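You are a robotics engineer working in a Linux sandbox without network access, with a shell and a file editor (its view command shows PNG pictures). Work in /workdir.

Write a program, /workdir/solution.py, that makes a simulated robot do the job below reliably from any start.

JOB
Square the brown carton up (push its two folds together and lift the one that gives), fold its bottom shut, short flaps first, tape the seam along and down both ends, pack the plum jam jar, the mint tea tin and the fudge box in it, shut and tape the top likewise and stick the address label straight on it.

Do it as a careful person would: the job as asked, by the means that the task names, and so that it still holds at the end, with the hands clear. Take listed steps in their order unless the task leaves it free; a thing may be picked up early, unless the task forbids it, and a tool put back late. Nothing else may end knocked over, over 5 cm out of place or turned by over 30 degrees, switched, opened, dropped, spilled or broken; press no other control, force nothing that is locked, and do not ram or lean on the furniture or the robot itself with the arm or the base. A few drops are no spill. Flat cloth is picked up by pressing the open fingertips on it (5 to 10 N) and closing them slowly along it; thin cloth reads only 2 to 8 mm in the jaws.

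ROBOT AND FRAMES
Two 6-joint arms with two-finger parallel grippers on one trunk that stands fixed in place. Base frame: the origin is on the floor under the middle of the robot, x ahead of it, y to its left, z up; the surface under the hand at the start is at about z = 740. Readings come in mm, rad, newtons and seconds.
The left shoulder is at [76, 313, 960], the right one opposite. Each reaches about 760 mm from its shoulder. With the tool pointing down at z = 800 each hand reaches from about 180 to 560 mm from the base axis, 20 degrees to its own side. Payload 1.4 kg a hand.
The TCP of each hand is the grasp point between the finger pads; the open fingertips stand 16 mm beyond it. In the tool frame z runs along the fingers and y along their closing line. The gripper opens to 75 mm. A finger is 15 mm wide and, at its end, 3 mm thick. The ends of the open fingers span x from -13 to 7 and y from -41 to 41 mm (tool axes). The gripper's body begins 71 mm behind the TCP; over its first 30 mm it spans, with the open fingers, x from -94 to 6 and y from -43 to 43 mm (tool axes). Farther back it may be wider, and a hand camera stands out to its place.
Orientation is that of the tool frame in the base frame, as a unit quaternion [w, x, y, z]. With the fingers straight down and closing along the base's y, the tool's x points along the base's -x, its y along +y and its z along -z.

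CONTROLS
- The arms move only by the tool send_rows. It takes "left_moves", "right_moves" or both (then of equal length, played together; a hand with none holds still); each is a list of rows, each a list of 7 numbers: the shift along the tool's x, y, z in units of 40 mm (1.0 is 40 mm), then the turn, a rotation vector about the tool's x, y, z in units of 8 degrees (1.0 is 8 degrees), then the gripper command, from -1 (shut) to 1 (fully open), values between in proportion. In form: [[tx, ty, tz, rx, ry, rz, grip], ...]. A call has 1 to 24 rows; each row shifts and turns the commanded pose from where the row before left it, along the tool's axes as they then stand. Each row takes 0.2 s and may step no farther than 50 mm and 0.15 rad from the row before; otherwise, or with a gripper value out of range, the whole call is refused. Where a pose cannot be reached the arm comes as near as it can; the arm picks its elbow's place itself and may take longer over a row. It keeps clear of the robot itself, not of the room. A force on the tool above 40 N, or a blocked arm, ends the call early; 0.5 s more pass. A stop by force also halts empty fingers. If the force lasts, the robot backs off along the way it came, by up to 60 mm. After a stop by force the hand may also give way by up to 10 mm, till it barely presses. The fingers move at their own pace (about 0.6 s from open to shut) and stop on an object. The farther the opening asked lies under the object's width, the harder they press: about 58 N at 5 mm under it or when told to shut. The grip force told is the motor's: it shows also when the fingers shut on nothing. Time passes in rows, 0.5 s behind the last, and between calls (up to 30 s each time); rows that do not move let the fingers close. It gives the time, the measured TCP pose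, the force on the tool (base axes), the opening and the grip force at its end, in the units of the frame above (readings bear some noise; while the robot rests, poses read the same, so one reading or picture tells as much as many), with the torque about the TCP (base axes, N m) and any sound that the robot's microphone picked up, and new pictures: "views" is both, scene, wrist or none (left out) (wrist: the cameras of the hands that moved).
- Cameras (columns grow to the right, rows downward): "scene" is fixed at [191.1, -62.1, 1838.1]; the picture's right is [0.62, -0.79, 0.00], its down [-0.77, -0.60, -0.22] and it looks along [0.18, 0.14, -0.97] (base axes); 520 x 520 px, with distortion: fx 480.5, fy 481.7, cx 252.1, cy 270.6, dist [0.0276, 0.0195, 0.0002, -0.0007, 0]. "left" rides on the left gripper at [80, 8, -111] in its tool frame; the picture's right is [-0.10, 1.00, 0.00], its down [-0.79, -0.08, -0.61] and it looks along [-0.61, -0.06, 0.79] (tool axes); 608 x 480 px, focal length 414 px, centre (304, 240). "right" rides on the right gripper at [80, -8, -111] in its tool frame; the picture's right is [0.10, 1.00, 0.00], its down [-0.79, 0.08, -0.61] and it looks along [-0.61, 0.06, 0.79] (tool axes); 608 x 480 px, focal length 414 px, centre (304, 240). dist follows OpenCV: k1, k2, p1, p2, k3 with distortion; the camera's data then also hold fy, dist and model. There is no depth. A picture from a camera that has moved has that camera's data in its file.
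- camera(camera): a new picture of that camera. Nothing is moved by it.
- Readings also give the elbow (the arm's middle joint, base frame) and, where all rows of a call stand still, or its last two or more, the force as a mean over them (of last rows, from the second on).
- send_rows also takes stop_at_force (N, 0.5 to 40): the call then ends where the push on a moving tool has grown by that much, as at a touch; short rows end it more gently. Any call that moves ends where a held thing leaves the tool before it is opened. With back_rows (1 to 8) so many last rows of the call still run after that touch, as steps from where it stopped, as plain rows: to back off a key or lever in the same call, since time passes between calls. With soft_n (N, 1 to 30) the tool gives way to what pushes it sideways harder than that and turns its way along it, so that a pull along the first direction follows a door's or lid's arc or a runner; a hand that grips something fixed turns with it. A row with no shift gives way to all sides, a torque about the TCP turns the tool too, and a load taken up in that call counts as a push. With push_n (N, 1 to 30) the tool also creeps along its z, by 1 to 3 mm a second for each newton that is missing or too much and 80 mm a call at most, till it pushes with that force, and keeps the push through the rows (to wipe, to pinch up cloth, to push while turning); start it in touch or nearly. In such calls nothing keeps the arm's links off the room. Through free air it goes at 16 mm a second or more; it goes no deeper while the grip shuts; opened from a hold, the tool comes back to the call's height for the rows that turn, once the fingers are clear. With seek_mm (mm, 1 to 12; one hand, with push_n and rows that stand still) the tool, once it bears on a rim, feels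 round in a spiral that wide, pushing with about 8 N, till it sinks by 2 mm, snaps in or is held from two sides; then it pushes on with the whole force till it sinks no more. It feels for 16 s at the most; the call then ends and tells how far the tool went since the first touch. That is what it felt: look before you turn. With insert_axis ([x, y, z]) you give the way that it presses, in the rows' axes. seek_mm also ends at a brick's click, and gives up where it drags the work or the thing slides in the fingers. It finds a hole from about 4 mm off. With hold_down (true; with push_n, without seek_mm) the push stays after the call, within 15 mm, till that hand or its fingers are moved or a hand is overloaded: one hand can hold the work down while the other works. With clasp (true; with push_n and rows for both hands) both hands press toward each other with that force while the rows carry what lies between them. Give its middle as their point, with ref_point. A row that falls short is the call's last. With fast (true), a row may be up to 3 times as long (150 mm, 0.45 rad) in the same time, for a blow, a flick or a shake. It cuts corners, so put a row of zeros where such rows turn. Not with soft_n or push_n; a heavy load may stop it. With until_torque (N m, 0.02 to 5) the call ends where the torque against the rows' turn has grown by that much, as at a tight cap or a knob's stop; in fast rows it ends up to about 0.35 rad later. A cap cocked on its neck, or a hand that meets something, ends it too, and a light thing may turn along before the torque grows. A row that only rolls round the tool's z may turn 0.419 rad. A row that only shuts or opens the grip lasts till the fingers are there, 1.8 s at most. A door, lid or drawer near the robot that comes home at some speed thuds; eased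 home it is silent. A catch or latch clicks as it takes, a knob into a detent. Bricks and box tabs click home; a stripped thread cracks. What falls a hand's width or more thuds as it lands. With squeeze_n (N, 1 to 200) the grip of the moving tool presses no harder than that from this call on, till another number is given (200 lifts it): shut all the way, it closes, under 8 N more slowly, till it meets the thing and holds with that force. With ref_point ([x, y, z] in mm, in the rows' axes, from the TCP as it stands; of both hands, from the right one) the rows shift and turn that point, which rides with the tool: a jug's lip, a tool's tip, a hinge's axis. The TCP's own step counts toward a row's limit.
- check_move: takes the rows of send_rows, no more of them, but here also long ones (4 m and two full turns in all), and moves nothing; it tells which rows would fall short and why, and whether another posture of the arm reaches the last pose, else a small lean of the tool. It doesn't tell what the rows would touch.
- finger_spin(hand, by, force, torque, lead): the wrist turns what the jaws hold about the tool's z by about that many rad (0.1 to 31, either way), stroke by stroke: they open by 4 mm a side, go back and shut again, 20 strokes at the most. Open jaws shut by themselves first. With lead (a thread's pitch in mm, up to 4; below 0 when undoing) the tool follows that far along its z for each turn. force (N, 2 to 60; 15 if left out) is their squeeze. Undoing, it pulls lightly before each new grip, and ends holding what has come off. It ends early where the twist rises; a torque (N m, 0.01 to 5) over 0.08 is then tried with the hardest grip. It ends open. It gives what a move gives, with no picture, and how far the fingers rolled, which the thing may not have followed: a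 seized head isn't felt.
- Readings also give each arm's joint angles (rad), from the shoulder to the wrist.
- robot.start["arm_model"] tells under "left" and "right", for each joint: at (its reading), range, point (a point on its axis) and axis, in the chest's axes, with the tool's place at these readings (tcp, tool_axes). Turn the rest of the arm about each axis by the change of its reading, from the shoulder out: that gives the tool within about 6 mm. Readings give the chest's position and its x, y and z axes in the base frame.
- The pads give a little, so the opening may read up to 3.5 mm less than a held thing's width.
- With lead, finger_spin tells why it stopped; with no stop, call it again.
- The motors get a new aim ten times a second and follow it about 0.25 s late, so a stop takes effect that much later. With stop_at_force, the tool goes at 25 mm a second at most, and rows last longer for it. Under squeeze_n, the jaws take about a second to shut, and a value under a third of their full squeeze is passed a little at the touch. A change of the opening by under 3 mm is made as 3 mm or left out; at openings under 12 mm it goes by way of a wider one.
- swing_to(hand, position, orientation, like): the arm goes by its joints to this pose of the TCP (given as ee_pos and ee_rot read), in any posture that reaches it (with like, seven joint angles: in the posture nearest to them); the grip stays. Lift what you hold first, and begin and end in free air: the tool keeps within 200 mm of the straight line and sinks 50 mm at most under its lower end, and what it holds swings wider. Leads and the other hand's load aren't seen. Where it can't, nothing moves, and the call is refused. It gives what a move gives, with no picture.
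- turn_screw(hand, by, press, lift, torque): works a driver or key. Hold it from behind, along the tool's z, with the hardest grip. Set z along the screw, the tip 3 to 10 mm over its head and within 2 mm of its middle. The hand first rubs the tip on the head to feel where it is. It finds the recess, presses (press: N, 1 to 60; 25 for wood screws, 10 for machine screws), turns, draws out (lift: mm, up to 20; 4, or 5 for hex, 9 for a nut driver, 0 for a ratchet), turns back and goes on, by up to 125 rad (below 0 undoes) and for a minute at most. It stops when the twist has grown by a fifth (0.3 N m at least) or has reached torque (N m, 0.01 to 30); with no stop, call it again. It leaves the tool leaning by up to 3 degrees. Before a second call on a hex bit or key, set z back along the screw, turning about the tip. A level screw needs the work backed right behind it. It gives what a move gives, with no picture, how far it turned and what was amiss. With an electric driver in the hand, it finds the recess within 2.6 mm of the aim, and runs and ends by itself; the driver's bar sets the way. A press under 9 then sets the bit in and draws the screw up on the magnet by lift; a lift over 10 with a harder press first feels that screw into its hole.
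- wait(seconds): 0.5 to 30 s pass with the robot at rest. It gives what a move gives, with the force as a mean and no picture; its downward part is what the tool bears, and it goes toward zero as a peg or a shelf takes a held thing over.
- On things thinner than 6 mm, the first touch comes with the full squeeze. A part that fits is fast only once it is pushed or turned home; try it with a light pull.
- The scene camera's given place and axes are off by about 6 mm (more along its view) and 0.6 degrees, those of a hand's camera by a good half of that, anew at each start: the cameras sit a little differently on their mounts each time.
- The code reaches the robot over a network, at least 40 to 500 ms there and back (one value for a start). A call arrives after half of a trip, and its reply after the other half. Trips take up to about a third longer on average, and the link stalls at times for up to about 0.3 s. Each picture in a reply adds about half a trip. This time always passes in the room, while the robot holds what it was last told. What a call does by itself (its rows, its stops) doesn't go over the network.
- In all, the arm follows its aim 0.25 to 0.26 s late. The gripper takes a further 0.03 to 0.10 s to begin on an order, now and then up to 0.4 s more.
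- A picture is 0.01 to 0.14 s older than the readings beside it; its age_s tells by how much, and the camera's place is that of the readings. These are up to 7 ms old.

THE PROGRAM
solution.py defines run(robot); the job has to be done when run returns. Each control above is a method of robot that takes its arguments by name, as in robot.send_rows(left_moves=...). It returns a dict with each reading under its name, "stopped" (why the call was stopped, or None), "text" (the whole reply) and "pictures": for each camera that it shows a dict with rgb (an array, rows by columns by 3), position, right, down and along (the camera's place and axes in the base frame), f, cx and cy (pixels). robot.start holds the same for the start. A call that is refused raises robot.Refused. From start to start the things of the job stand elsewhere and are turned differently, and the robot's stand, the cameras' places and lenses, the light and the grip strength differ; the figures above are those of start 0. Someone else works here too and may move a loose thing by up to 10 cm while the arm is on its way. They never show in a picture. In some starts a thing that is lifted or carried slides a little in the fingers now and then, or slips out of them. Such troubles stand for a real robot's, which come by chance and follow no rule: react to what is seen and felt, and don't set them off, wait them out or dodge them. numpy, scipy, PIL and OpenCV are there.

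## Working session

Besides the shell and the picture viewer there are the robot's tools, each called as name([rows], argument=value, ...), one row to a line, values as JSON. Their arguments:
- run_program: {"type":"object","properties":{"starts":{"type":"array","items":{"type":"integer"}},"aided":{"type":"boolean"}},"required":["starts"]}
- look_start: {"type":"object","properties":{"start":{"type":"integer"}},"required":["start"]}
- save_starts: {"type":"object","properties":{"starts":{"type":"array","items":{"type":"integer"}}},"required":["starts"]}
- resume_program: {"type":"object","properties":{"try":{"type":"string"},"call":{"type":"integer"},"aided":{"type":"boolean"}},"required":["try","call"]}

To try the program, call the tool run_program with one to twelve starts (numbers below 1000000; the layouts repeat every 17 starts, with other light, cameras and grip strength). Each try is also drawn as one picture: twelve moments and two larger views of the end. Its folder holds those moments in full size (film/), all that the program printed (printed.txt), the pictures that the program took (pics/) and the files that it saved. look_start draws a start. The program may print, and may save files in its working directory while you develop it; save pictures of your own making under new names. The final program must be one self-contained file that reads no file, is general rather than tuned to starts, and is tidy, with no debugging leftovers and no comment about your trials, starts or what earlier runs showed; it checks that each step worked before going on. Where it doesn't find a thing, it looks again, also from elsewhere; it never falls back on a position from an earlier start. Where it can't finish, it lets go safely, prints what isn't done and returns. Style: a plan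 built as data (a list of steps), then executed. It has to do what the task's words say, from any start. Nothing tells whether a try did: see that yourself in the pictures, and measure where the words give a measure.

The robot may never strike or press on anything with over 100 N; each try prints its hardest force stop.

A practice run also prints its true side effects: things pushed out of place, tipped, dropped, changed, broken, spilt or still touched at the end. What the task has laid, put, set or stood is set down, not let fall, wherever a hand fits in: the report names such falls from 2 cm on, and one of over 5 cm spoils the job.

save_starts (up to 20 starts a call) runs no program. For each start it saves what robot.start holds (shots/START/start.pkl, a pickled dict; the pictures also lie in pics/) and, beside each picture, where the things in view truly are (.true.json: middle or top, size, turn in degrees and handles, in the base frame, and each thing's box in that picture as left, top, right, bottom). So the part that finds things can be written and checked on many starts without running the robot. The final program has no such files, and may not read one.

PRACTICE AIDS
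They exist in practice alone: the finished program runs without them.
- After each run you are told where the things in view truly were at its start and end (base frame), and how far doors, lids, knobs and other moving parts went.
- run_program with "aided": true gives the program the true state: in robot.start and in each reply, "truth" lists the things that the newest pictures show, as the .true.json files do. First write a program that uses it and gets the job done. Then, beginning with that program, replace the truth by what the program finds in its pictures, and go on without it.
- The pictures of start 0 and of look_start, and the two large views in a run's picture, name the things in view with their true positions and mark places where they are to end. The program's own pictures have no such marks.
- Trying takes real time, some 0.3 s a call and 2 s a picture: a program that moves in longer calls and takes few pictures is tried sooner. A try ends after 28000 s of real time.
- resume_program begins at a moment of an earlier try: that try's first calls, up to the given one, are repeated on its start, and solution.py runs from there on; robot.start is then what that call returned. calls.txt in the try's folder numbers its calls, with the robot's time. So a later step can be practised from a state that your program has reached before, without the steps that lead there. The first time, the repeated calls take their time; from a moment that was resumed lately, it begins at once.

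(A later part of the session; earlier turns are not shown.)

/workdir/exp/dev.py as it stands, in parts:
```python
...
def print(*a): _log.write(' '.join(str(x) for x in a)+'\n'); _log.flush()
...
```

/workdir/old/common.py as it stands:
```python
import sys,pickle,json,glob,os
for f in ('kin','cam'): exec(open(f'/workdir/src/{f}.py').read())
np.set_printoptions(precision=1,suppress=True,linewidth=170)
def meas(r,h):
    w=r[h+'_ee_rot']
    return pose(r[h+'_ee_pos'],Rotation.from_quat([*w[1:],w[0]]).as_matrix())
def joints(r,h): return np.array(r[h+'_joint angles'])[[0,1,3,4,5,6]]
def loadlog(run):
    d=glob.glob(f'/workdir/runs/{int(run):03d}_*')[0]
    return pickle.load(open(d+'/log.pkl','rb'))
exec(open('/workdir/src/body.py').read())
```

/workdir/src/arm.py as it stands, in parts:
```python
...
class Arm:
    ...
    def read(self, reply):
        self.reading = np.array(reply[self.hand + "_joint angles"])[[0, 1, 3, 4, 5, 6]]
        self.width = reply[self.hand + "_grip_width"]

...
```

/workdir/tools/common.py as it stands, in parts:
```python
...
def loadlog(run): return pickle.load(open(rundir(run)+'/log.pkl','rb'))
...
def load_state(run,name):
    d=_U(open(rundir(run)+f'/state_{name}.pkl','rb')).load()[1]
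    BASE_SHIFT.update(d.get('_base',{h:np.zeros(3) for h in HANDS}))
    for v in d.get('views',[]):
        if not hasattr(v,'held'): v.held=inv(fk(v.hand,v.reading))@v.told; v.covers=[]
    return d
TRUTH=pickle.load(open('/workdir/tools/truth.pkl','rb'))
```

```bash
cd /workdir && cat src/carton.py src/square.py src/fit.py src/survey.py
```

```text
# ---------------------------------------------------------------- the carton's shape

LONG, SHORT, BOARD, FLAP = 220.0, 150.0, 3.5, 76.0
WALL_LENGTH = vec(LONG, SHORT, LONG, SHORT)
HALF_DEPTH = vec(50.5, 47.0, 50.5, 47.0)
LYING = np.column_stack([-Y, Z, -X])


def panel_frames(shear, flaps):
    """Frames of the four walls, then of the upper and the lower flaps: x along the hinge, y inward, z outward."""
    shear, flaps = np.asarray(shear, float)[..., None], np.asarray(flaps, float)
    across = vec(-1, 0, 1, 0) * SHORT / 2
    walls = flat(vec(0, 1, 0, -1) * LONG / 2 + across * cos(shear), across * sin(shear),
                 vec(0, 0, 180, 180) + vec(0, 1, 0, 1) * shear)
    upper = walls @ pose(HALF_DEPTH[:, None] * Z, rx(-flaps[..., :4]))
    lower = walls @ turned(ry(180)) @ pose(HALF_DEPTH[:, None] * Z, rx(-flaps[..., 4:]))
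    return np.concatenate(np.broadcast_arrays(walls, upper, lower), -3)


def lying_pose(place, shear):
    """The carton's frame when it lies on the wall whose middle is at place (x, y, yaw), its bottom to the robot."""
    offset = np.stack(np.broadcast_arrays(0.0, -SHORT / 2 * cos(shear), TABLE + BOARD + SHORT / 2 * sin(shear)), -1)
    return flat(*place) @ pose(offset, LYING)


class Carton:
    """Walls 0 and 2 are the long ones. Flaps 0 to 3 are at the end being worked on; 0 degrees is open, 90 shut."""

    def __init__(self, T, shear=90.0, flaps=(0,) * 8):
        self.T, self.shear, self.flaps = T, shear, np.array(flaps, float)

    def frames(self):
        return self.T @ panel_frames(self.shear, self.flaps)

    def shapes(self, but=()):
        parts = [((0, -BOARD / 2, 0), (a, BOARD, 2 * h)) for a, h in zip(WALL_LENGTH, HALF_DEPTH)]
        parts += [((0, -BOARD / 2, FLAP / 2), (a - 2 * BOARD, BOARD, FLAP)) for a in np.tile(WALL_LENGTH, 2)]
        return [Box(F @ pose(p), size) for k, (F, (p, size)) in enumerate(zip(self.frames(), parts)) if k not in but]

    def base(self):
        """Place (x, y, yaw) of the wall that the lying carton rests on."""
        return vec(*self.frames()[0, :2, 3], bearing(-self.T[:3, 2]))

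# ---------------------------------------------------------------- squaring the carton

TABLE_FRICTION = 0.55
FLAP_END = HALF_DEPTH[0] + FLAP
LOOSENED, PAST_SQUARE, FULLY_BENT = 44.0, 104.0, 135.0
BUT_CARTON = dict(but=("arm", "carton"), touching=("table",))


def lying(place, shear):
    return Carton(lying_pose(place, shear), shear)


def along_short_wall(shear, radius=SHORT, out=BOARD):
    """A point on the short wall that rises, in the frame of the wall that lies on the table."""
    return vec(0, -LONG / 2 - radius * cos(shear) - out * sin(shear), TABLE + BOARD + radius * sin(shear) - out * cos(shear))


def to_far_fold(shear):
    return unit(vec(0, LONG + SHORT * cos(shear), -SHORT * sin(shear)))


def plan_slide(job, carton, goal):
    start, end, paths = flat(*carton.base()), flat(*goal), {}
    top = TABLE + 2 * BOARD + SHORT * sin(carton.shear) * vec(0.2, 1)
    for hand, y, z in zip(HANDS, (80, -150), top):
        spots = np.array([[apply(F, (x, y, z + up)) for F, up in ((start, 50), (start, 0), (end, 0), (end, 50))]
                          for x in (0, 45, 95)])
        options = touch_at(spots[:, None], Z, ATTITUDES[:, None]).reshape(-1, 4, 4, 4)
        other = body("left", ik("left", paths["left"]), 0).reshape(-1, 4) if paths else None
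        paths[hand] = job.best(hand, options, 0, np.add.outer((0, 0.2, 0.5), LEAN / 60).ravel(), other=other,
                               but=("carton",) if paths else ("arm", "carton"), touching=("table",))
    return paths


def slide(job, goal):
    """Press on the flat carton with both hands and draw it to the goal."""
    paths = plan_slide(job, job.carton, goal)
    job.reach({h: P[0] for h, P in paths.items()}, 0)
    drag = {h: 5 * (1.1 * TABLE_FRICTION * unit(P[2, :3, 3] - P[1, :3, 3]) - Z) for h, P in paths.items()}
    job.move(step=8, hold=1, **{h: [P[1], loaded(h, P[1], -5 * Z), loaded(h, P[1], drag[h]), loaded(h, P[2], drag[h])]
                                for h, P in paths.items()})
    job.move(step=12, **{h: [loaded(h, P[2], -3 * Z), P[2], P[3]] for h, P in paths.items()})


def plan_loosening(job, carton):
    F = flat(*carton.base())
    pin, fold = apply(F, (-FLAP_END - 9, -15, TABLE + 3)), apply(F, vec(-20, -LONG / 2 - SHORT - 10, TABLE + 3))
    job.need_table(pin, fold)
    slant, lean, side = grid((22, 27, 32), range(0, 51, 10), (1, -1))
    left, = job.best("left", toes(pin, F[:3, 0], slant, lean, side)[:, None], 0,
                     abs(slant - 27) / 20 + abs(lean - 15) / 100, want=12, **BUT_CARTON)
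    slant, lean, side = grid((28, 35, 42), range(0, 41, 10), (1, -1))
    right, = job.best("right", toes(fold, F[:3, 1], slant, lean, side)[:, None], 0,
                      abs(slant - 42) / 30 + abs(lean - 10) / 60, want=12, **BUT_CARTON)
    return dict(left=left, right=right)


def loosen(job):
    """Dead flat, the folds only lock when pushed: hold the lower flap by its bare rim and raise the free fold."""
    ahead, across = flat(*job.carton.base())[:3, :2].T
    poses = plan_loosening(job, job.carton)
    job.reach({h: shifted(T, 40 * Z) for h, T in poses.items()}, 0)
    left, right = job.feel_down(**poses).values()
    job.move(step=6, left=[shifted(left, 6 * Z), shifted(left, 6 * Z - 18 * ahead)], right=[shifted(right, 2 * Z)] * 2)
    job.ease(left=shifted(left, 6 * Z + 3 * ahead))
    job.move(step=3, hold=1, left=shifted(left, 6 * Z + 15 * ahead))
    pin = pose(job.arms["left"].pose[:3, 3] - 3 * Z, left[:3, :3])
    job.move(step=4, hold=1, left=[pin, loaded("left", pin, ahead - 11 * Z, TOE)])
    pinned = 1.3 < (apply(job.arms["left"].pose, TOE) - apply(left, TOE))[2] < 6.5
    right = shifted(right, 1.5 * Z + 9 * across)
    turn = flat(0, 0, bearing(ahead))[:3, :3]

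    def lifted(shear):
        push = min(2 + shear / 6, 6) * turn @ to_far_fold(shear)
        way = turn @ (along_short_wall(shear) - along_short_wall(2))
        return loaded("right", shifted(right, way), push + Z, TOE), loaded("left", pin, ahead - 11 * Z - push * vec(0.5, 0.5, 0), TOE)

    if pinned:
        job.move(step=3, right=right)
        arc = [lifted(s) for s in np.linspace(2, LOOSENED, 8)]
        job.move(step=6, hold=3, right=[a[0] for a in arc], left=[a[1] for a in arc])
        job.move(step=10, right=[a[0] for a in arc[:1:-1]], left=[a[1] for a in arc[:1:-1]])
    job.move(step=10, left=[pin, shifted(pin, 6 * Z - 15 * ahead), shifted(pin, 50 * Z - 25 * ahead)],
             right=[shifted(right, 20 * Z - 5 * across), shifted(right, 25 * Z - 10 * across), shifted(right, 60 * Z - 10 * across)])
    if not pinned:
        raise Failed("the fingertip missed the lower flap's rim")


def plan_bending(job, carton, shear):
    """The right hand's way with the free fold as the carton is bent to that shear, and the shears on it."""
    F = flat(*carton.base())
    shears = np.linspace(carton.shear, shear, int(shear - carton.shear) // 7 + 2)
    for s in shears[::-5]:
        job.need_room(lying(carton.base(), s).shapes(), 8)
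    spots = [along_short_wall(s) + vec(-15, -3, -12) if s < 90 else along_short_wall(s, SHORT - 12, BOARD + 3) - 15 * X
             for s in shears]
    spots = apply(F, [spots[0] - 10 * Y] + spots)
    spots[:, 2] = np.maximum(spots[:, 2], TABLE + 6)
    slant, lean, side = grid((8, 14, 20), range(0, 51, 10), (1, -1))
    options = np.stack([toes(p, F[:3, 1], slant, lean, side) for p in spots], 1)
    return job.best("right", options, 0, abs(slant - 14) / 20 + abs(lean - 10) / 100, want=12, **BUT_CARTON), shears


def bend(job, left, press, right, shears, seconds):
    """While the left hand holds, the right one pushes the free fold along its arc, and lets it back."""
    turn = rz(job.carton.base()[2])
    job.reach(dict(right=shifted(right[0], 45 * Z)), 0)
    job.ease(right=right[0])
    dips = np.interp(shears, (0, 90, FULLY_BENT), (-4, 27, 65))
    sizes = np.interp(shears, (shears[0], shears[0] + 25, 100, 125, FULLY_BENT), (2, 6.5, 5.5, 6, 10))
    pushes = [size * turn @ vec(0, cos(dip), -sin(dip)) for size, dip in zip(sizes, dips)]
    job.move(step=7, hold=1, right=[loaded("right", shifted(T, 4 * turn @ Y), f, TOE) for T, f in zip(right[1:], pushes)],
             left=[loaded("left", left, -press * Z - f * vec(0.6, 0.6, 0), TOE) for f in pushes])
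    job.watch()
    job.call("wait", seconds=seconds)
    back = right[1:][shears > shears[-1] - 62][::-1]
    job.move(step=8, right=[*back, shifted(back[-1], 45 * Z - 15 * turn @ Y)])
    job.move(step=10, left=[left, shifted(left, -15 * left[:3, 2] + 5 * Z), shifted(left, -70 * left[:3, 2])])


def plan_pushing(job, carton):
    F = flat(*carton.base())
    stop = apply(F, (-15, LONG / 2 + 8, TABLE + 3))
    job.need_table(stop)
    slant, lean, side = grid((30, 38, 46), range(0, 41, 10), (1, -1))
    left, = job.best("left", toes(stop, -F[:3, 1], slant, lean, side)[:, None], 0, abs(slant - 42) / 25 + lean / 100,
                     want=12, **BUT_CARTON)
    return left, *plan_bending(job, carton, PAST_SQUARE)


def push_folds(job):
    """One hand stops a fold; the other pushes the opposite fold towards it and lifts it till the carton is square."""
    left, *way = plan_pushing(job, job.carton)
    job.reach(dict(left=shifted(left, 40 * Z)), 0)
    left = job.feel_down(left=left)["left"]
    job.move(step=8, left=loaded("left", left, -9 * Z, TOE))
    bend(job, left, 9, *way, 3)


def plan_setting(job, carton):
    place = carton.base()
    depth, k = grid((15, 28, 40), range(len(ATTITUDES)))
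    R = ATTITUDES[k.astype(int)]
    spots = apply(flat(*place), np.c_[depth - FLAP_END, 0 * k + 15, 0 * k + TABLE + BOARD])
    touch = touch_at(spots, Z, R)
    options = np.stack([shifted(touch, 25 * Z - 60 * R[:, :, 2]), shifted(touch, 20 * Z), touch], 1)
    walls = [lying(place, s).shapes(but=(0, 4)) for s in (carton.shear, carton.shear, FULLY_BENT)]
    walls[2] += walls[0]
    left = job.best("left", options, 0, (40 - depth) / 40 + LEAN[k.astype(int)] / 80, want=12, also=walls, **BUT_CARTON)
    return left, *plan_bending(job, carton, FULLY_BENT)


def set_square(job):
    """The creases spring back, so hold the carton down from inside and bend it well past square."""
    left, *way = plan_setting(job, job.carton)
    job.reach(dict(left=left[0]), 0)
    job.move(step=10, left=[left[1], left[2], loaded("left", left[2], -13 * Z)])
    bend(job, left[2], 13, *way, 15)

# ---------------------------------------------------------------- fitting outlines to pictures

def edge_map(view):
    """For each pixel, the strength and (doubled) direction of the edge there."""
    lab = cv2.cvtColor(view.rgb.astype(np.float32) / 255, cv2.COLOR_RGB2LAB)
    lab = cv2.GaussianBlur(lab, (0, 0), 0.9)
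    gx, gy = (cv2.Sobel(lab, -1, *d) / 8 for d in ((1, 0), (0, 1)))
    power = np.sum(gx * gx + gy * gy, -1)
    floor = (0.4 + 2 * np.median(np.sqrt(power))) ** 2
    turn = np.dstack([np.sum(gx * gx - gy * gy, -1), 2 * np.sum(gx * gy, -1)])
    edges = turn / (power + floor + 0.45 * np.sqrt(power * floor) + 1e-6)[..., None]
    ridge = np.sqrt(power / cv2.dilate(power + 1e-6, np.ones((5, 5))))
    return edges * (ridge * (view.free_mask() > 0))[..., None]


def loop(points):
    """The segments of a closed line."""
    points = np.asarray(points, float)
    return np.stack([points, np.roll(points, -1, -2)], -2)


def rectangle(a, b, z=0.0):
    return np.array([(-a / 2, -b / 2, z), (a / 2, -b / 2, z), (a / 2, b / 2, z), (-a / 2, b / 2, z)])


def circle(radius, z=0.0, n=20):
    a = np.arange(n) * 360 / n
    return np.c_[radius * cos(a), radius * sin(a), np.full(n, z)]


def carried(T, points):
    """Points of a frame, for one pose or many."""
    points = np.asarray(points, float)
    moved = points.reshape(-1, 3) @ np.swapaxes(T[..., :3, :3], -1, -2) + T[..., None, :3, 3]
    return moved.reshape(T.shape[:-2] + points.shape)


def in_sight(view, points, covers):
    px = view.project(points).round().astype(int)
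    h, w = view.rgb.shape[:2]
    seen = (apply(inv(view.T), points)[:, 2] > 40) & (px.min(1) > 2) & (px[:, 0] < w - 3) & (px[:, 1] < h - 3)
    seen[seen] = view.free_mask()[px[seen, 1], px[seen, 0]] > 0
    for shape in list(covers) + view.covers:
        seen &= ~shape.hides(points, view.T[:3, 3])
    return seen


def fit_outline(views, outline, guess, spread, covers=lambda x: (), rounds=14, tries=250):
    """The parameters for which outline's segments lie best on the pictures' edges, and how well (0 to 1)."""
    rng, mean, cov = np.random.default_rng(1), np.array(guess, float), np.diag(np.square(spread))
    first = outline(mean[None])[0]
    count = (norm(first[:, 1] - first[:, 0]) / 7).astype(int) + 1
    which = np.repeat(np.arange(len(count)), count)
    along = np.concatenate([(np.arange(n) + 0.5) / n for n in count])[:, None]
    maps = [edge_map(v) for v in views]
    for n in range(rounds + 1):
        x = rng.multivariate_normal(mean, cov, tries * (4 if n == 0 else 1)) if n < rounds else mean[None]
        x[0] = mean
        ends = outline(x)[:, which]
        points = ends[..., 0, :] * (1 - along) + ends[..., 1, :] * along
        tangents = unit(ends[0, :, 1] - ends[0, :, 0])
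        score, total, hiding = np.zeros(len(x)), 0, covers(mean)
        for view, edges in zip(views, maps):
            seen = in_sight(view, points[0], hiding)
            if seen.sum() < 3:
                continue
            px = view.project(points[:, seen]).astype(np.float32)
            d = view.project(points[0, seen] + tangents[seen]) - px[0]
            blur = np.clip(0.3 * np.median(px.std(0)), 0.6, 6.0)
            found = cv2.remap(cv2.GaussianBlur(edges, (0, 0), blur), px[..., 0], px[..., 1], cv2.INTER_LINEAR)
            normal = np.c_[d[:, 1] ** 2 - d[:, 0] ** 2, -2 * d[:, 0] * d[:, 1]] / (np.sum(d * d, 1)[:, None] + 1e-9)
            score += np.sum(found * normal, (1, 2))
            total += seen.sum()
        if total < 10:
            return mean, 0.0
        score = score / total - 0.002 * np.sum(((x - guess) / spread) ** 2, 1) * (n < rounds)
        if n < rounds:
            best = x[np.argsort(-score)[:tries // 10]]
            cov = 0.75 * (best - best.mean(0)).T @ (best - best.mean(0)) / len(best) + 0.25 * cov
            mean = best.mean(0)
    return mean, score[0]

# ---------------------------------------------------------------- first look round

UNEXPLORED = [standing(flat(500, 0), (2000, 2000, 85)), standing(flat(800, 0), (420, 900, 275)),
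              standing(flat(420, -630, -45), (230, 520, 275))]
SURVEY = [  # hand, target, distance, yaw, dip, roll
    ("left", (510, 370, 770), 380, 10, 55, 0),
    ("left", (520, 330, 770), 380, 40, 50, -60),
    ("left", (690, 100, 820), 430, -15, 25, 45),
    ("left", (700, 0, 850), 400, -45, 25, -50),
    ("left", (700, 0, 830), 480, -10, 40, 0),
    ("left", (430, 50, 745), 430, -40, 55, 0),
    ("left", (450, 50, 745), 400, -80, 50, 30),
    ("left", (520, -150, 780), 450, -35, 35, -60),
    ("left", (700, -50, 850), 480, -30, 10, 70),
    ("left", (540, 330, 770), 360, -20, 50, 50),
    ("right", (420, -480, 760), 400, -25, 55, 0),
    ("right", (480, -330, 780), 370, -30, 50, 50),
    ("right", (500, -290, 790), 350, 20, 55, -50),
    ("right", (690, -100, 820), 430, 15, 25, -45),
    ("right", (700, 0, 850), 400, 45, 25, 50),
    ("right", (700, 0, 830), 480, 10, 40, 0),
    ("right", (430, 0, 745), 430, 40, 55, 0),
    ("right", (450, 0, 745), 400, 80, 50, -30),
    ("right", (700, 50, 850), 480, 30, 10, -70),
    ("right", (470, -400, 770), 380, 0, 45, 0),
]


def survey(job):
    job.things["unexplored"] = UNEXPLORED
    for hand in HANDS:
        job.swing(hand, job.arms[hand].q)
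    job.views = [job.look_at(hand, vec(*target), *how) for hand, target, *how in SURVEY]
    job.points = calibrate(job.views, job.arms)
```

```bash
cd /workdir && cat exp/dev.py exp/aid.py exp/q6.py exp/q7.py exp/e8.py tools/b tools/common.py; ls exp tools runs
```

```text
# ================================================================ development only
import pickle, json, os, time, traceback
np.set_printoptions(precision=1,suppress=True,linewidth=170)
_log=open('out.txt','w')
def print(*a): _log.write(' '.join(str(x) for x in a)+'\n'); _log.flush()
RESUME=None
_tr=open('trace.txt','w')
class Spy:
    def __init__(s,robot,n): s.robot=robot; s.start=robot.start; s.n=n; s.log=[]; s.Refused=robot.Refused; s.last=robot.start
    def __getattr__(s,name):
        def f(**kw):
            r=getattr(s.robot,name)(**kw); s.n+=1; s.last=r
            s.log.append(dict(n=s.n,name=name,r={k:v for k,v in r.items() if k!='pictures'}))
            if 'left_joint angles' in r and s.job:
                import sys; fr=sys._getframe(1)
                while fr.f_code.co_name in('call','move','grip','ease','<dictcomp>'): fr=fr.f_back
                o=f'{s.n} {fr.f_code.co_name}:{fr.f_lineno} t{r["time_s"]:.0f}'
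                for h,a in s.job.arms.items():
                    a.read(r)
                    if h+'_moves' in kw or kw.get('hand')==h or name=='wait': o+=f' {h[0]} {apply(a.pose,TOE)} F{a.effort(TOE)} w{a.width:.0f}'
                s.log[-1]['order']={h:(ik(h,a.command),a.heading.copy(),ik(h,a.aim)-a.offset) for h,a in s.job.arms.items()}
                _tr.write(' '.join(o.split())+'\n'); _tr.flush()
            if r.get('stopped'): print('  STOP',s.n,r['stopped'][:150])
            for l in r.get('text','').split('\n')[1:]:
                if ':' not in l[:50] and l.strip() or 'sound' in l or 'heard' in l: print('  NOTE',s.n,l[:150])
            return r
        return f
class _P(pickle.Pickler):
    def reducer_override(s,o):
        if isinstance(o,type) and globals().get(o.__name__) is o and o.__module__==Spy.__module__: return (_cls,(o.__name__,))
        return NotImplemented
    def persistent_id(s,o): return '_cls' if o is _cls else None
def _cls(n): return globals()[n]
class _U(pickle.Unpickler):
    def persistent_load(s,p): return _cls
def mark(job,name):
    d=dict(job.__dict__); d.pop('robot'); d['_base']=dict(BASE_SHIFT)
    with open(f'state_{name}.pkl','wb') as f: _P(f).dump((job.robot.n,d))
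    print('== mark',name,'call',job.robot.n,'t',[e['r']['time_s'] for e in [{'r':{'time_s':0}}]+job.robot.log if 'time_s' in e['r']][-1],'real %.0f'%(time.time()-_t0))
def _rundir(run):
    import glob
    n,_,s=str(run).partition('_')
    return glob.glob(f'/workdir/runs/{int(n):03d}_'+(f'start{s}' if s else '*'))[0]
def load_state(run,name):
    return _U(open(_rundir(run)+f'/state_{name}.pkl','rb')).load()
_t0=time.time()
def show(job,*hs):
    for h in hs or HANDS:
        a=job.arms[h]; print('  ',job.robot.n,h[0],'tip',a.tip,'e',a.pose[:3,3]-a.aim[:3,3],rotvec(a.pose[:3,:3]@a.aim[:3,:3].T),'F',a.effort(),'w',a.width)
def truth(job,cam='scene'):
    return {t['name']:t for t in job.call('camera',camera=cam).get('truth',[])}
def angles(t):
    o=[]
    for n,e in t.items():
        if n=='brown carton': o.append('C%s y%s t%s'%([int(x) for x in e['centre']],e['yaw'],e['tilt']))
        elif n.startswith('brown carton') and 'now' in e and (abs(e['now'])>3 or 'wall' in n) and n[13:]!='back wall': o.append(''.join(w[0] for w in n.split()[2:])+'=%d'%e['now'])
    print('     A',' '.join(sorted(o)))
def run(robot):
    job=JOB(robot); job.robot=Spy(robot,0); job.robot.job=job
    if RESUME:
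        job.robot.n,d=load_state(*RESUME); job.__dict__.update(d); BASE_SHIFT.update(d['_base'])
    try: main(job)
    except Exception: print(traceback.format_exc()[-900:])
    finally: pickle.dump(job.robot.log,open('log.pkl','wb'))
JOB=Body
def step(f,job,*a):
    try: return f(job,*a)
    except Failed as e:
        if not globals().get('DRY'): raise
        print('# dry',f.__name__,e)

# ---- truth stand-ins
def all_truth(job):
    t={}
    for e in job.robot.log:
        for x in e['r'].get('truth',[]): t[x['name']]=x
    return t
def true_carton(t,old=None):
    W=['front','right','back','left']; fl=np.zeros(8) if old is None else old[1].copy(); sh=2.0 if old is None else old[0]; A=[];B=[]
    for n,e in t.items():
        w=n.split()[2:]
        if not n.startswith('brown carton') or 'now' not in e: continue
        if w[1]=='wall': sh=180-e['now'] if w[0]=='back' else e['now']
        else: fl[W.index(w[0])+4*(w[1]=='top')]=e['now']
    S=Carton(np.eye(4),sh,fl).shapes()
    for n,e in t.items():
        w=n.split()[2:]
        if not n.startswith('brown carton') or w==['inside']: continue
        k=0 if not w else W.index(w[0])+{'wall':0,'bottom':4,'top':8}[w[1]]
        A.append(S[k].T[:3,3]); B.append(e['centre'])
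        if 'axis' in e and k>3: A.append(Carton(np.eye(4),sh,fl).frames()[k,:3,3]); B.append(e['pivot'])
    A,B=np.array(A),np.array(B,float); R=Rotation.align_vectors(B-B.mean(0),A-A.mean(0))[0].as_matrix()
    return pose(B.mean(0)-R@A.mean(0),R),sh,fl
def peek(job,cams=('scene',),say=True):
    if globals().get('DRY'): return job.carton
    t={}
    for c in cams: t.update(truth(job,c))
    T,sh,fl=true_carton(t,getattr(job,'_tc',None)); job._tc=(sh,fl)
    if T[2,2]<-0.7: T,sh,fl=T@turned(rx(180)),180-sh,fl[[6,5,4,7,2,1,0,3]]
    if say: print('  ',job.robot.n,'T',T[:3,3],'z',(T[:3,2]*100).round(),'x',(T[:3,0]*100).round(),'sh',sh,'fl',fl.astype(int))
    return Carton(T,sh,fl)
def true_things(job):
    t={x['name']:x for x in job.robot.start['truth']}; t.update(all_truth(job))
    F=lambda n:flat(*t[n]['centre'][:2],t[n]['yaw'])
    job.things.pop('unexplored',None)
    job.things['feeder']=[standing(F('label feeder'),(120,118,75)),standing(F('address label'),(76,114,8),810)]
    job.things['tray']=[standing(F('gift tray'),(200,170,12))]
    for n in ('plum jam jar','mint tea tin','fudge box'): job.things[n]=[standing(F(n),t[n]['size'],744)]
    job.things['gun']=[standing(F('blue tape gun'),(307,125,58))]
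    P=job.points; P=P[(P[:,2]>830)&(P[:,2]<1010)&(P[:,0]<900)&(np.abs(P[:,1])<500)&(P[:,0]>560)]
    best=max((np.linalg.lstsq(np.c_[P[k,1:],np.ones(3)],P[k,0],rcond=None)[0] for k in job.rng.integers(len(P),size=(200,3))),key=lambda c:np.sum(np.abs(np.c_[P[:,1:],np.ones(len(P))]@c-P[:,0])<3))
    P=P[np.abs(np.c_[P[:,1:],np.ones(len(P))]@best-P[:,0])<3]
    R=axes_zx(vec(1,-best[0],-best[1]),-Z); c=P.mean(0); y=P@R[:,1]; c=c+R[:,1]*((y.min()+y.max())/2-c@R[:,1]); c=c+R[:,0]*(872-c[2])/R[2,0]
    job.things['leaflet']=[Box(pose(c+R[:,2]*40,R),(310,460,80))]
    print('leaflet',c,R[:,2]*100,np.ptp(y)); job.t0=t
def see(job,*a,dry=None):
    job.carton=dry if dry and globals().get('DRY') else peek(job,*a); job.things['carton']=job.carton.shapes()
def watch(job): show(job); peek(job)
Body.watch=watch
RESUME=('26','slid')
def main(job):
    job.worth=0; job.table=np.array([(265,-700),(265,190),(500,600),(1000,600),(1000,-700)],'f4')
    job.things['carton']=job.carton.shapes()
    x,y,yaw=grid(range(370,540,15),range(-40,160,15),range(-20,21,10)); places=np.c_[x,y,yaw]
    places=places[np.argsort(norm((places-(420,50,0))/(1,1,0.4)))]
    def plan(p):
        job.need_room(lying(p,2).shapes(),15); plan_squaring(job,lying(p,10)); plan_loosening(job,lying(p,2))
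    goal=job.best_place(places,plan); print('# goal',goal)
    slide(job,goal); see(job,dry=lying(goal,2)); print(job.carton.base()); mark(job,'slid')
    step(loosen,job); see(job,dry=lying(goal,10)); mark(job,'loose')
    push_folds(job); see(job); job.call('wait',seconds=10); see(job); mark(job,'square')
RESUME=('26','slid')
def main(job):
    goal=job.carton.base()
    step(loosen,job); see(job,dry=lying(goal,10)); mark(job,'loose')
    push_folds(job); see(job,dry=lying(goal,55)); mark(job,'pushed')
    set_square(job); see(job); job.call('wait',seconds=10); see(job); mark(job,'square')
RESUME=('011_start10',36)
def key(a,ex,b,lift=0,sg=25,yaw=0,depth=45,y=27):
    Bx=pose((ex,y,740+lift),rot(Z,yaw)@rot(Y,a))@pose((-127,0,78.5))
    H=Bx@pose((-50.5,0,77),rot(Y,b))
    return H@pose(vec(-depth,0,0),rot(Y,-90)@rot(X,sg)@rot(Z,90)@D0)
def main(B):
    obstacles(10)
    B.go(left=shifted(B.cmd['left'],vec(0,25,10)),right=shifted(B.cmd['right'],vec(0,-25,30)))
    B.go(left=shifted(B.cmd['left'],vec(0,10,150)),right=shifted(B.cmd['right'],vec(0,0,60)))
    B.go(left=aim(vec(430,20,880),380,-75,30,22))
    T=key(0,586,0)
    T=pose(T[:3,3],key(0,586,22)[:3,:3])
    B.go(right=[shifted(T@pose((0,0,-70)),vec(0,0,50)),T@pose((0,0,-60))],grip=0.6,views='both');B.angles()
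    B.go(right=T,step=15,views='wrist');B.angles()
    B.setgrip('right',-1,views='scene');B.angles()
    for k in ((20,530,15,0),(40,460,5,0),(60,400,-5,0),(75,350,-10,0),(90,340,-12,0)):
        B.go(right=key(*k,sg=25+k[0]/4),step=20,turn=5,views='scene',hold=1);B.angles();pb(B)
    B.cam('left')
    B.setgrip('right',0.3,views='scene');B.angles();pb(B)
    B.go(right=B.cmd['right']@pose((0,0,-70)),views='scene');B.angles();pb(B)
#!/bin/bash
cd /workdir; cat $(cat src/ORDER) exp/dev.py exp/aid.py $1 > solution.py; python3 tools/dry ${2:-4}
import sys,pickle,json,glob,os,time
_src=''.join(open('/workdir/'+f).read() for f in open('/workdir/src/ORDER').read().split())
exec(_src)
np.set_printoptions(precision=1,suppress=True,linewidth=170)
def meas(r,h):
    w=r[h+'_ee_rot']
    return pose(r[h+'_ee_pos'],Rotation.from_quat([*w[1:],w[0]]).as_matrix())
def joints(r,h): return np.array(r[h+'_joint angles'])[[0,1,3,4,5,6]]
def rundir(run):
    run=str(run); n,_,s=run.partition('_')
    return glob.glob(f'/workdir/runs/{int(n):03d}_'+(f'start{s}' if s else '*'))[0]
def loadlog(run): return pickle.load(open(rundir(run)+'/log.pkl','rb'))
def _cls(n): return globals()[n]
class _U(pickle.Unpickler):
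    def persistent_load(s,p): return _cls
def load_state(run,name):
    d=_U(open(rundir(run)+f'/state_{name}.pkl','rb')).load()[1]
    BASE_SHIFT.update(d.get('_base',{h:np.zeros(3) for h in HANDS}))
    for v in d.get('views',[]):
        if not hasattr(v,'held'): v.held=inv(fk(v.hand,v.reading))@v.told; v.covers=[]
    return d
TRUTH=pickle.load(open('/workdir/tools/truth.pkl','rb'))
exp:
aid.py
base.py
c1.py
dev.py
e1.py
e2.py
e3.py
e4.py
e5.py
e6.py
e7.py
e8.py
e9.py
f1.py
q1.py
q2.py
q3.py
q4.py
q5.py
q6.py
q7.py
s1.py

runs:
002_start16
003_start16
004_start4
005_start5
006_start5
007_start0
008_start10
009_start10
010_start10
011_start10
012_start10
013_start10
014_start10
015_start10
016_start10
017_start4
018_start10
018_start2
018_start4
019_start10
020_start10
021_start10
022_start10
023_start10
024_start10
025_start10
026_start10
027_start10
028_start10
029_start10

tools:
b
ba.py
build.sh
calcheck.py
common.py
crop.py
dry
last
mont.py
ortho.py
sub.py
tips.py
truth.pkl
```

```bash
cd /workdir && cat tools/dry tools/tips.py tools/crop.py; ls pics runs/029_start10 runs/029_start10/film runs/018_start10/pics | head -120; python3 - <<'E'
exec(open('/workdir/tools/common.py').read())
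print(type(TRUTH), list(TRUTH)[:3])
t=TRUTH[10]
for k in (t if isinstance(t,dict) else [x['name'] for x in t]):
    if 'gun' in k or 'tape' in k or 'label' in k: print(k, t[k] if isinstance(t,dict) else '')
E
```

```text
#!/usr/bin/env python3
# dry run of solution.py against a robot that goes where it is told
import os,sys,pickle,glob,numpy as np
if sys.argv[1]=='no': compile(open('/workdir/solution.py').read(),'s','exec'); sys.exit()
os.makedirs('/tmp/dry',exist_ok=True); os.chdir('/tmp/dry')
g={'__name__':'sol'}; exec(compile(open('/workdir/solution.py').read(),'solution.py','exec'),g)
class Fake:
    class Refused(Exception): pass
    def __init__(s):
        s.start=pickle.load(open(f'/workdir/shots/{sys.argv[1]}/start.pkl','rb')); s.truth=[]
        if g['RESUME']:
            n=g['load_state'](*g['RESUME'])[0]; print('resume',os.path.basename(g['_rundir'](g['RESUME'][0])),'call',n)
    def __getattr__(s,n):
        def f(**kw):
            r=dict(s.start); r['stopped']=None; r['text']=''
            for k,rows in kw.items():
                if k.endswith('_moves'):
                    a=np.array(rows); assert len(a)<=24
                    if np.linalg.norm(a[:,:3],axis=1).max()>1.25 or np.linalg.norm(a[:,3:6],axis=1).max()>1.07: print('row too long',np.linalg.norm(a[:,:3],axis=1).max(),np.linalg.norm(a[:,3:6],axis=1).max())
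            for h,a in J[0].arms.items():
                q=g['ik'](h,a.aim)-a.offset
                if n=='swing_to' and kw['hand']==h: q=np.delete(kw['like'],2)
                r[h+'_joint angles']=np.insert(q,2,0); r[h+'_grip_width']=a.opening
            return r
        return f
J=[]; m=g['main']
def main(job): J.append(job); m(job)
g['main']=main; g['DRY']=True
g['run'](Fake())
L=open('out.txt').read().split('\n')
t=[i for i,l in enumerate(L) if 'Traceback' in l or l.startswith('  File')]
print('\n'.join([l for l in L if l.startswith('#')]+(L[t[0]:][-9:] if t else [])))
import glob,sys
from PIL import Image,ImageDraw
d=sorted(glob.glob('/workdir/runs/*'))[-1]
fs=sorted(f for f in glob.glob(d+'/pics/*.png') if 'scene' not in f)
if len(sys.argv)>1: fs=[fs[int(k)] for k in sys.argv[1:]]
n=min(len(fs),4); W=Image.new('RGB',(320*n,320*((len(fs)+3)//4)))
for i,f in enumerate(fs):
    im=Image.open(f).crop((224,120,384,280)).resize((320,320),Image.LANCZOS); im=im.point(lambda v:255*(v/255)**0.7)
    ImageDraw.Draw(im).text((2,2),f.split('/')[-1],fill='yellow'); W.paste(im,(320*(i%4),320*(i//4)))
W.save('/tmp/m.png')
#!/usr/bin/env python3
# crop.py out cols scale file:x0,y0,w,h ...   (coordinates in the 180-turned picture for hand cameras)
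import sys,cv2,numpy as np,os
out,cols,sc=sys.argv[1],int(sys.argv[2]),float(sys.argv[3])
ims=[]
for a in sys.argv[4:]:
    f,b=a.split(':');x,y,w,h=map(int,b.split(','))
    im=cv2.imread(f)
    if 'left' in f or 'right' in f: im=im[::-1,::-1].copy()
    im=cv2.resize(im[y:y+h,x:x+w],None,fx=sc,fy=sc,interpolation=cv2.INTER_CUBIC)
    cv2.putText(im,os.path.basename(f)[:-4]+' '+b,(4,14),0,0.5,(0,255,255),1,cv2.LINE_AA)
    ims.append(im)
H=max(i.shape[0] for i in ims);W=max(i.shape[1] for i in ims)
rows=(len(ims)+cols-1)//cols
M=np.zeros((rows*H,cols*W,3),np.uint8)
for k,im in enumerate(ims):
    r,c=divmod(k,cols);M[r*H:r*H+im.shape[0],c*W:c*W+im.shape[1]]=im
cv2.imwrite(out,M)
pics:
all0.png
all1.png
card.png
hands.png
m.png
m2.png

runs/018_start10/pics:
000_left.json
000_left.png
000_right.json
000_right.png
000_scene.json
000_scene.png
005_left.json
005_left.png
009_left.json
009_left.png
013_left.json
013_left.png
017_left.json
017_left.png
020_left.json
020_left.png
024_left.json
024_left.png
027_left.json
027_left.png
031_left.json
031_left.png
036_left.json
036_left.png
040_left.json
040_left.png
043_right.json
043_right.png
047_right.json
047_right.png
051_right.json
051_right.png
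054_right.json
054_right.png
058_right.json
058_right.png
062_right.json
062_right.png
065_right.json
065_right.png
069_right.json
069_right.png
073_right.json
073_right.png
077_right.json
077_right.png

runs/029_start10:
calls.txt
film
film.png
log.pkl
out.txt
pics
printed.txt
solution.py
state_loose.pkl
state_pushed.pkl
state_square.pkl
trace.txt

runs/029_start10/film:
00_103s.png
01_112s.png
02_120s.png
03_136s.png
04_150s.png
05_171s.png
06_171s.png
07_186s.png
08_213s.png
09_229s.png
10_240s.png
11_251s.png
<class 'dict'> [0, 1, 2]
address label {'name': 'address label', 'centre': [485.0, -311.0, 815.0], 'size': [76.0, 114.0, 0.0], 'yaw': -96.0, 'tilt': 0, 'foot_top_z': [814.0, 816.0]}
label feeder {'name': 'label feeder', 'centre': [511.0, -314.0, 777.0], 'size': [120.0, 118.0, 75.0], 'yaw': -96.0, 'tilt': 0, 'foot_top_z': [740.0, 815.0]}
```

```bash
cd /workdir && tools/crop.py /tmp/m.png 2 1.3 runs/018_start10/pics/043_right.png:0,0,608,480 runs/018_start10/pics/077_right.png:0,0,608,480 && python3 - <<'E'
exec(open('/workdir/tools/common.py').read())
s=pickle.load(open('/workdir/shots/10/start.pkl','rb'))
print(s.keys())
lg=loadlog(29)
for e in lg:
    for x in e['r'].get('truth',[]):
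        if 'gun' in x['name'] or 'tape' in x['name']: print(x); 
    if e['r'].get('truth'): print([x['name'] for x in e['r']['truth']]); break
E
cat tools/ortho.py | head -30; ls /tmp/*.png | head -50
```

```text
dict_keys(['stopped', 'text', 'time_s', 'left_ee_pos', 'left_ee_rot', 'left_contact_force', 'left_moment', 'left_grip_width', 'left_grip_force', 'left_joint angles', 'left_elbow', 'right_ee_pos', 'right_ee_rot', 'right_contact_force', 'right_moment', 'right_grip_width', 'right_grip_force', 'right_joint angles', 'right_elbow', 'chest position', 'chest axes', 'pictures', 'arm_model'])
['brown carton', 'plum jam jar', 'brown carton inside', 'mint tea tin', 'fudge box', 'address label', 'brown carton back wall', 'brown carton front bottom flap', 'brown carton left bottom flap', 'brown carton back bottom flap', 'brown carton back top flap', 'brown carton left wall', 'brown carton front top flap', 'brown carton left top flap', 'label feeder', 'gift tray']
import sys,pickle
exec(open('src/kin.py').read());exec(open('src/cam.py').read())
ims=[]
S=4
xs=np.arange(1000,-300,-S);ys=np.arange(750,-950,-S)
G=np.stack([*np.meshgrid(xs,ys,indexing='ij'),np.full((len(xs),len(ys)),740.)],-1)
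px=lambda x,y:(int((750-y)/S),int((1000-x)/S))
for s in range(17):
    d=pickle.load(open(f'shots/{s}/start.pkl','rb'))
    im=View(d['pictures']['scene']).sample(G)[...,::-1].copy()
    for y in (300,-300):
        cv2.circle(im,px(60,y),4,(0,0,255),-1);cv2.circle(im,px(60,y),int(520/S),(0,0,255),1)
    for x in range(0,1000,200):
        for y in range(-800,800,200): cv2.circle(im,px(x,y),1,(255,255,255),-1)
    cv2.putText(im,str(s),(10,30),0,1,(0,255,255),2)
    ims.append(im)
ims+=[0*ims[0]]*3
cv2.imwrite('pics/m.png',np.vstack([np.hstack(ims[i*4:i*4+4]) for i in range(5)]))
/tmp/m.png
/tmp/o.png
```

View /tmp/m.png

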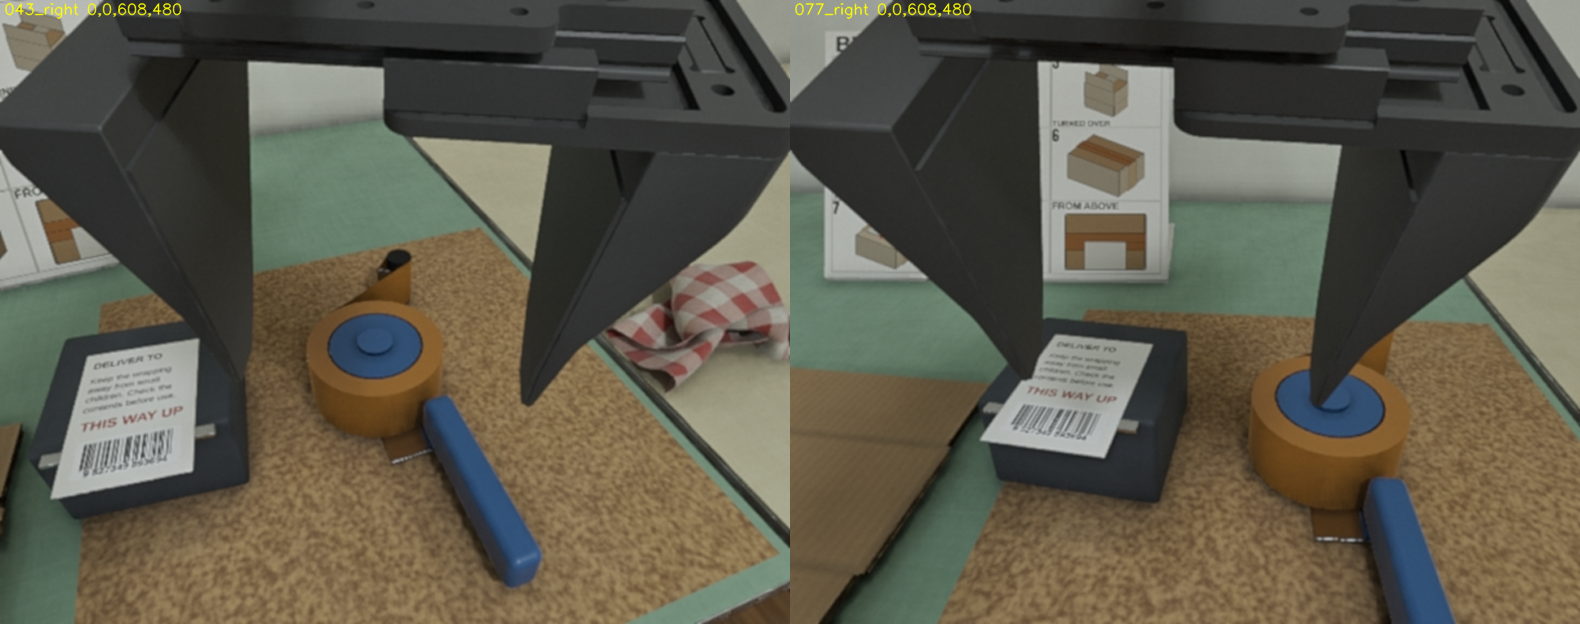

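View /workdir/pics/card.png

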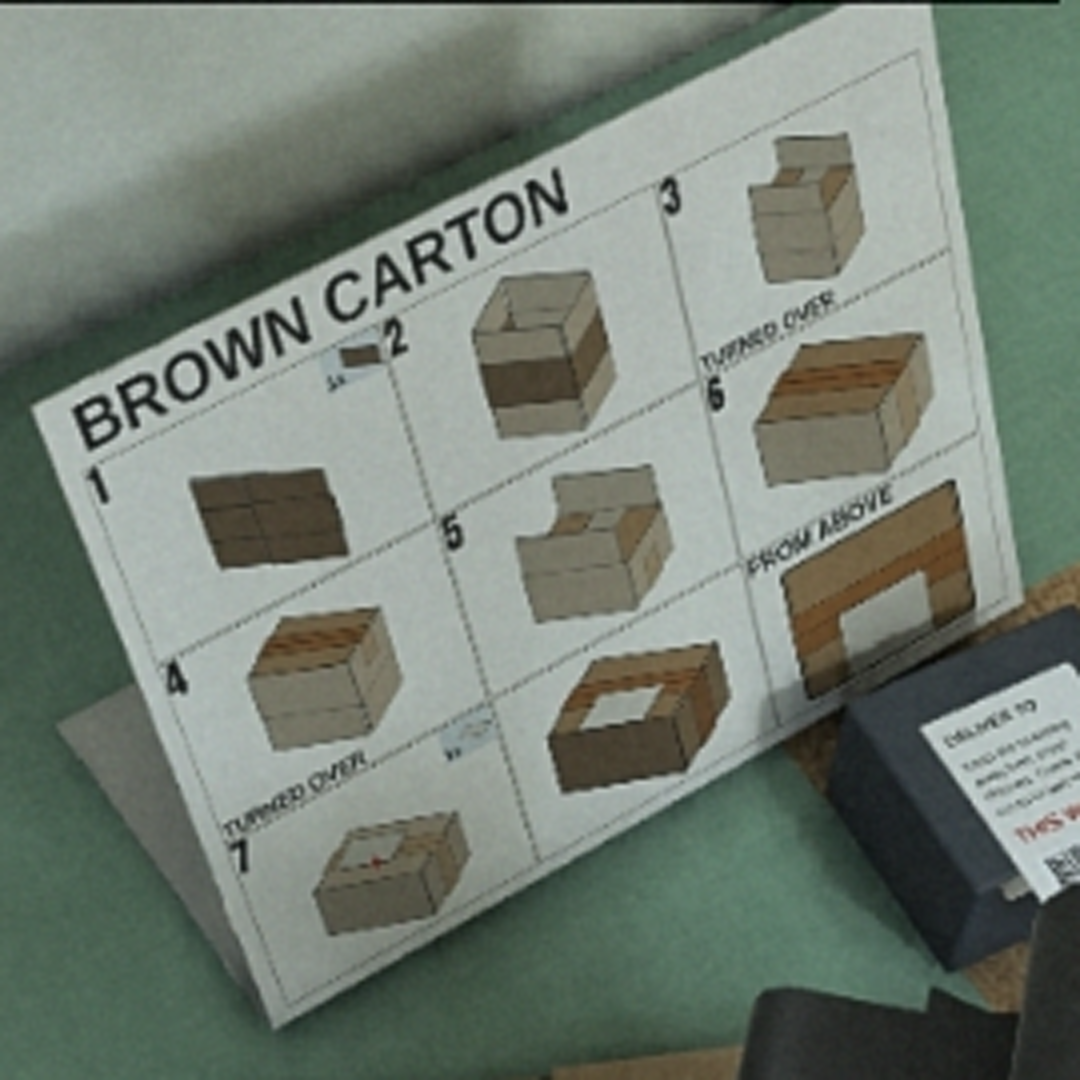

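```bash
cd /workdir && python3 - <<'E'
exec(open('/workdir/tools/common.py').read())
d=load_state(19,'survey')
print(d.keys()); print({k:v for k,v in d['t0'].items() if 'gun' in k})
for s in range(17):
    t=TRUTH[s]
    print(s,[(k[:9],t[k]['centre'][:2],t[k]['yaw']) for k in t if 'gun' in k or 'feeder' in k or 'tray' in k or k=='brown carton'])
print(d['things'].keys(), d['things']['leaflet'][0].T)
E
cat exp/s1.py
```

```text
dict_keys(['arms', 'things', 'rng', 'views', 'points', 't0', '_tc', 'carton', '_base'])
{'blue tape gun': {'name': 'blue tape gun', 'centre': [473.0, -493.0, 769.0], 'size': [307.0, 125.0, 58.0], 'yaw': 1.0, 'tilt': 0, 'foot_top_z': [740.0, 798.0], 'handles': [[380.0, -511.0, 769.0]]}}
0 [('blue tape', [422.0, -552.0], -15.0), ('label fee', [541.0, -350.0], -106.0), ('gift tray', [509.0, 253.0], 177.0)]
1 [('brown car', [375.0, 33.0], -79.0), ('label fee', [495.0, -303.0], -81.0), ('gift tray', [562.0, 368.0], -176.0)]
2 [('brown car', [463.0, 69.0], -70.0)]
3 [('brown car', [466.0, 23.0], -114.0), ('gift tray', [536.0, 300.0], 178.0), ('label fee', [560.0, -310.0], -95.0)]
4 [('brown car', [400.0, 92.0], -92.0), ('blue tape', [351.0, -447.0], -2.0), ('label fee', [490.0, -251.0], -78.0), ('gift tray', [450.0, 400.0], -49.0)]
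5 [('brown car', [455.0, 100.0], -90.0), ('gift tray', [643.0, 403.0], -42.0), ('label fee', [550.0, -255.0], -90.0)]
6 [('brown car', [437.0, 173.0], -96.0), ('label fee', [561.0, -201.0], -97.0), ('gift tray', [543.0, 463.0], 101.0)]
7 [('brown car', [521.0, 78.0], -70.0), ('gift tray', [506.0, 348.0], 57.0), ('label fee', [585.0, -260.0], -98.0)]
8 [('brown car', [382.0, 91.0], -75.0), ('label fee', [563.0, -266.0], -85.0)]
9 [('brown car', [355.0, 100.0], -90.0), ('gift tray', [499.0, 426.0], 102.0), ('label fee', [450.0, -255.0], -90.0)]
10 [('brown car', [449.0, 54.0], -93.0), ('label fee', [511.0, -314.0], -96.0)]
11 [('brown car', [261.0, -185.0], -111.0), ('label fee', [103.0, -549.0], -142.0)]
12 [('brown car', [477.0, 86.0], -82.0)]
13 [('label fee', [77.0, -579.0], -135.0), ('gift tray', [539.0, -120.0], -49.0)]
14 [('brown car', [319.0, 164.0], -99.0), ('label fee', [486.0, -255.0], -76.0), ('gift tray', [486.0, 418.0], 87.0)]
15 [('brown car', [354.0, 110.0], -110.0), ('gift tray', [377.0, 381.0], -59.0), ('label fee', [431.0, -265.0], -97.0)]
16 [('label fee', [486.0, -366.0], -88.0), ('blue tape', [449.0, -531.0], 4.0), ('gift tray', [556.0, 326.0], -118.0)]
dict_keys(['table', 'feeder', 'tray', 'plum jam jar', 'mint tea tin', 'fudge box', 'gun', 'leaflet']) [[  -0.5   -0.     0.9  879.1]
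 [  -0.     1.     0.  -108.1]
 [  -0.9    0.    -0.5  851.4]
 [   0.     0.     0.     1. ]]
def main(job):
    survey(job); true_things(job); job.carton=peek(job,('scene','left','right')); print(job.carton.base())
    mark(job,'survey')
```

```bash
cd /workdir && python3 tools/ortho.py && python3 -c "
import cv2
im=cv2.imread('pics/m.png'); print(im.shape); cv2.imwrite('/tmp/m.png',cv2.resize(im[:1300],None,fx=0.85,fy=0.85,interpolation=cv2.INTER_AREA))"
```

```text
(1625, 1700, 3)
```

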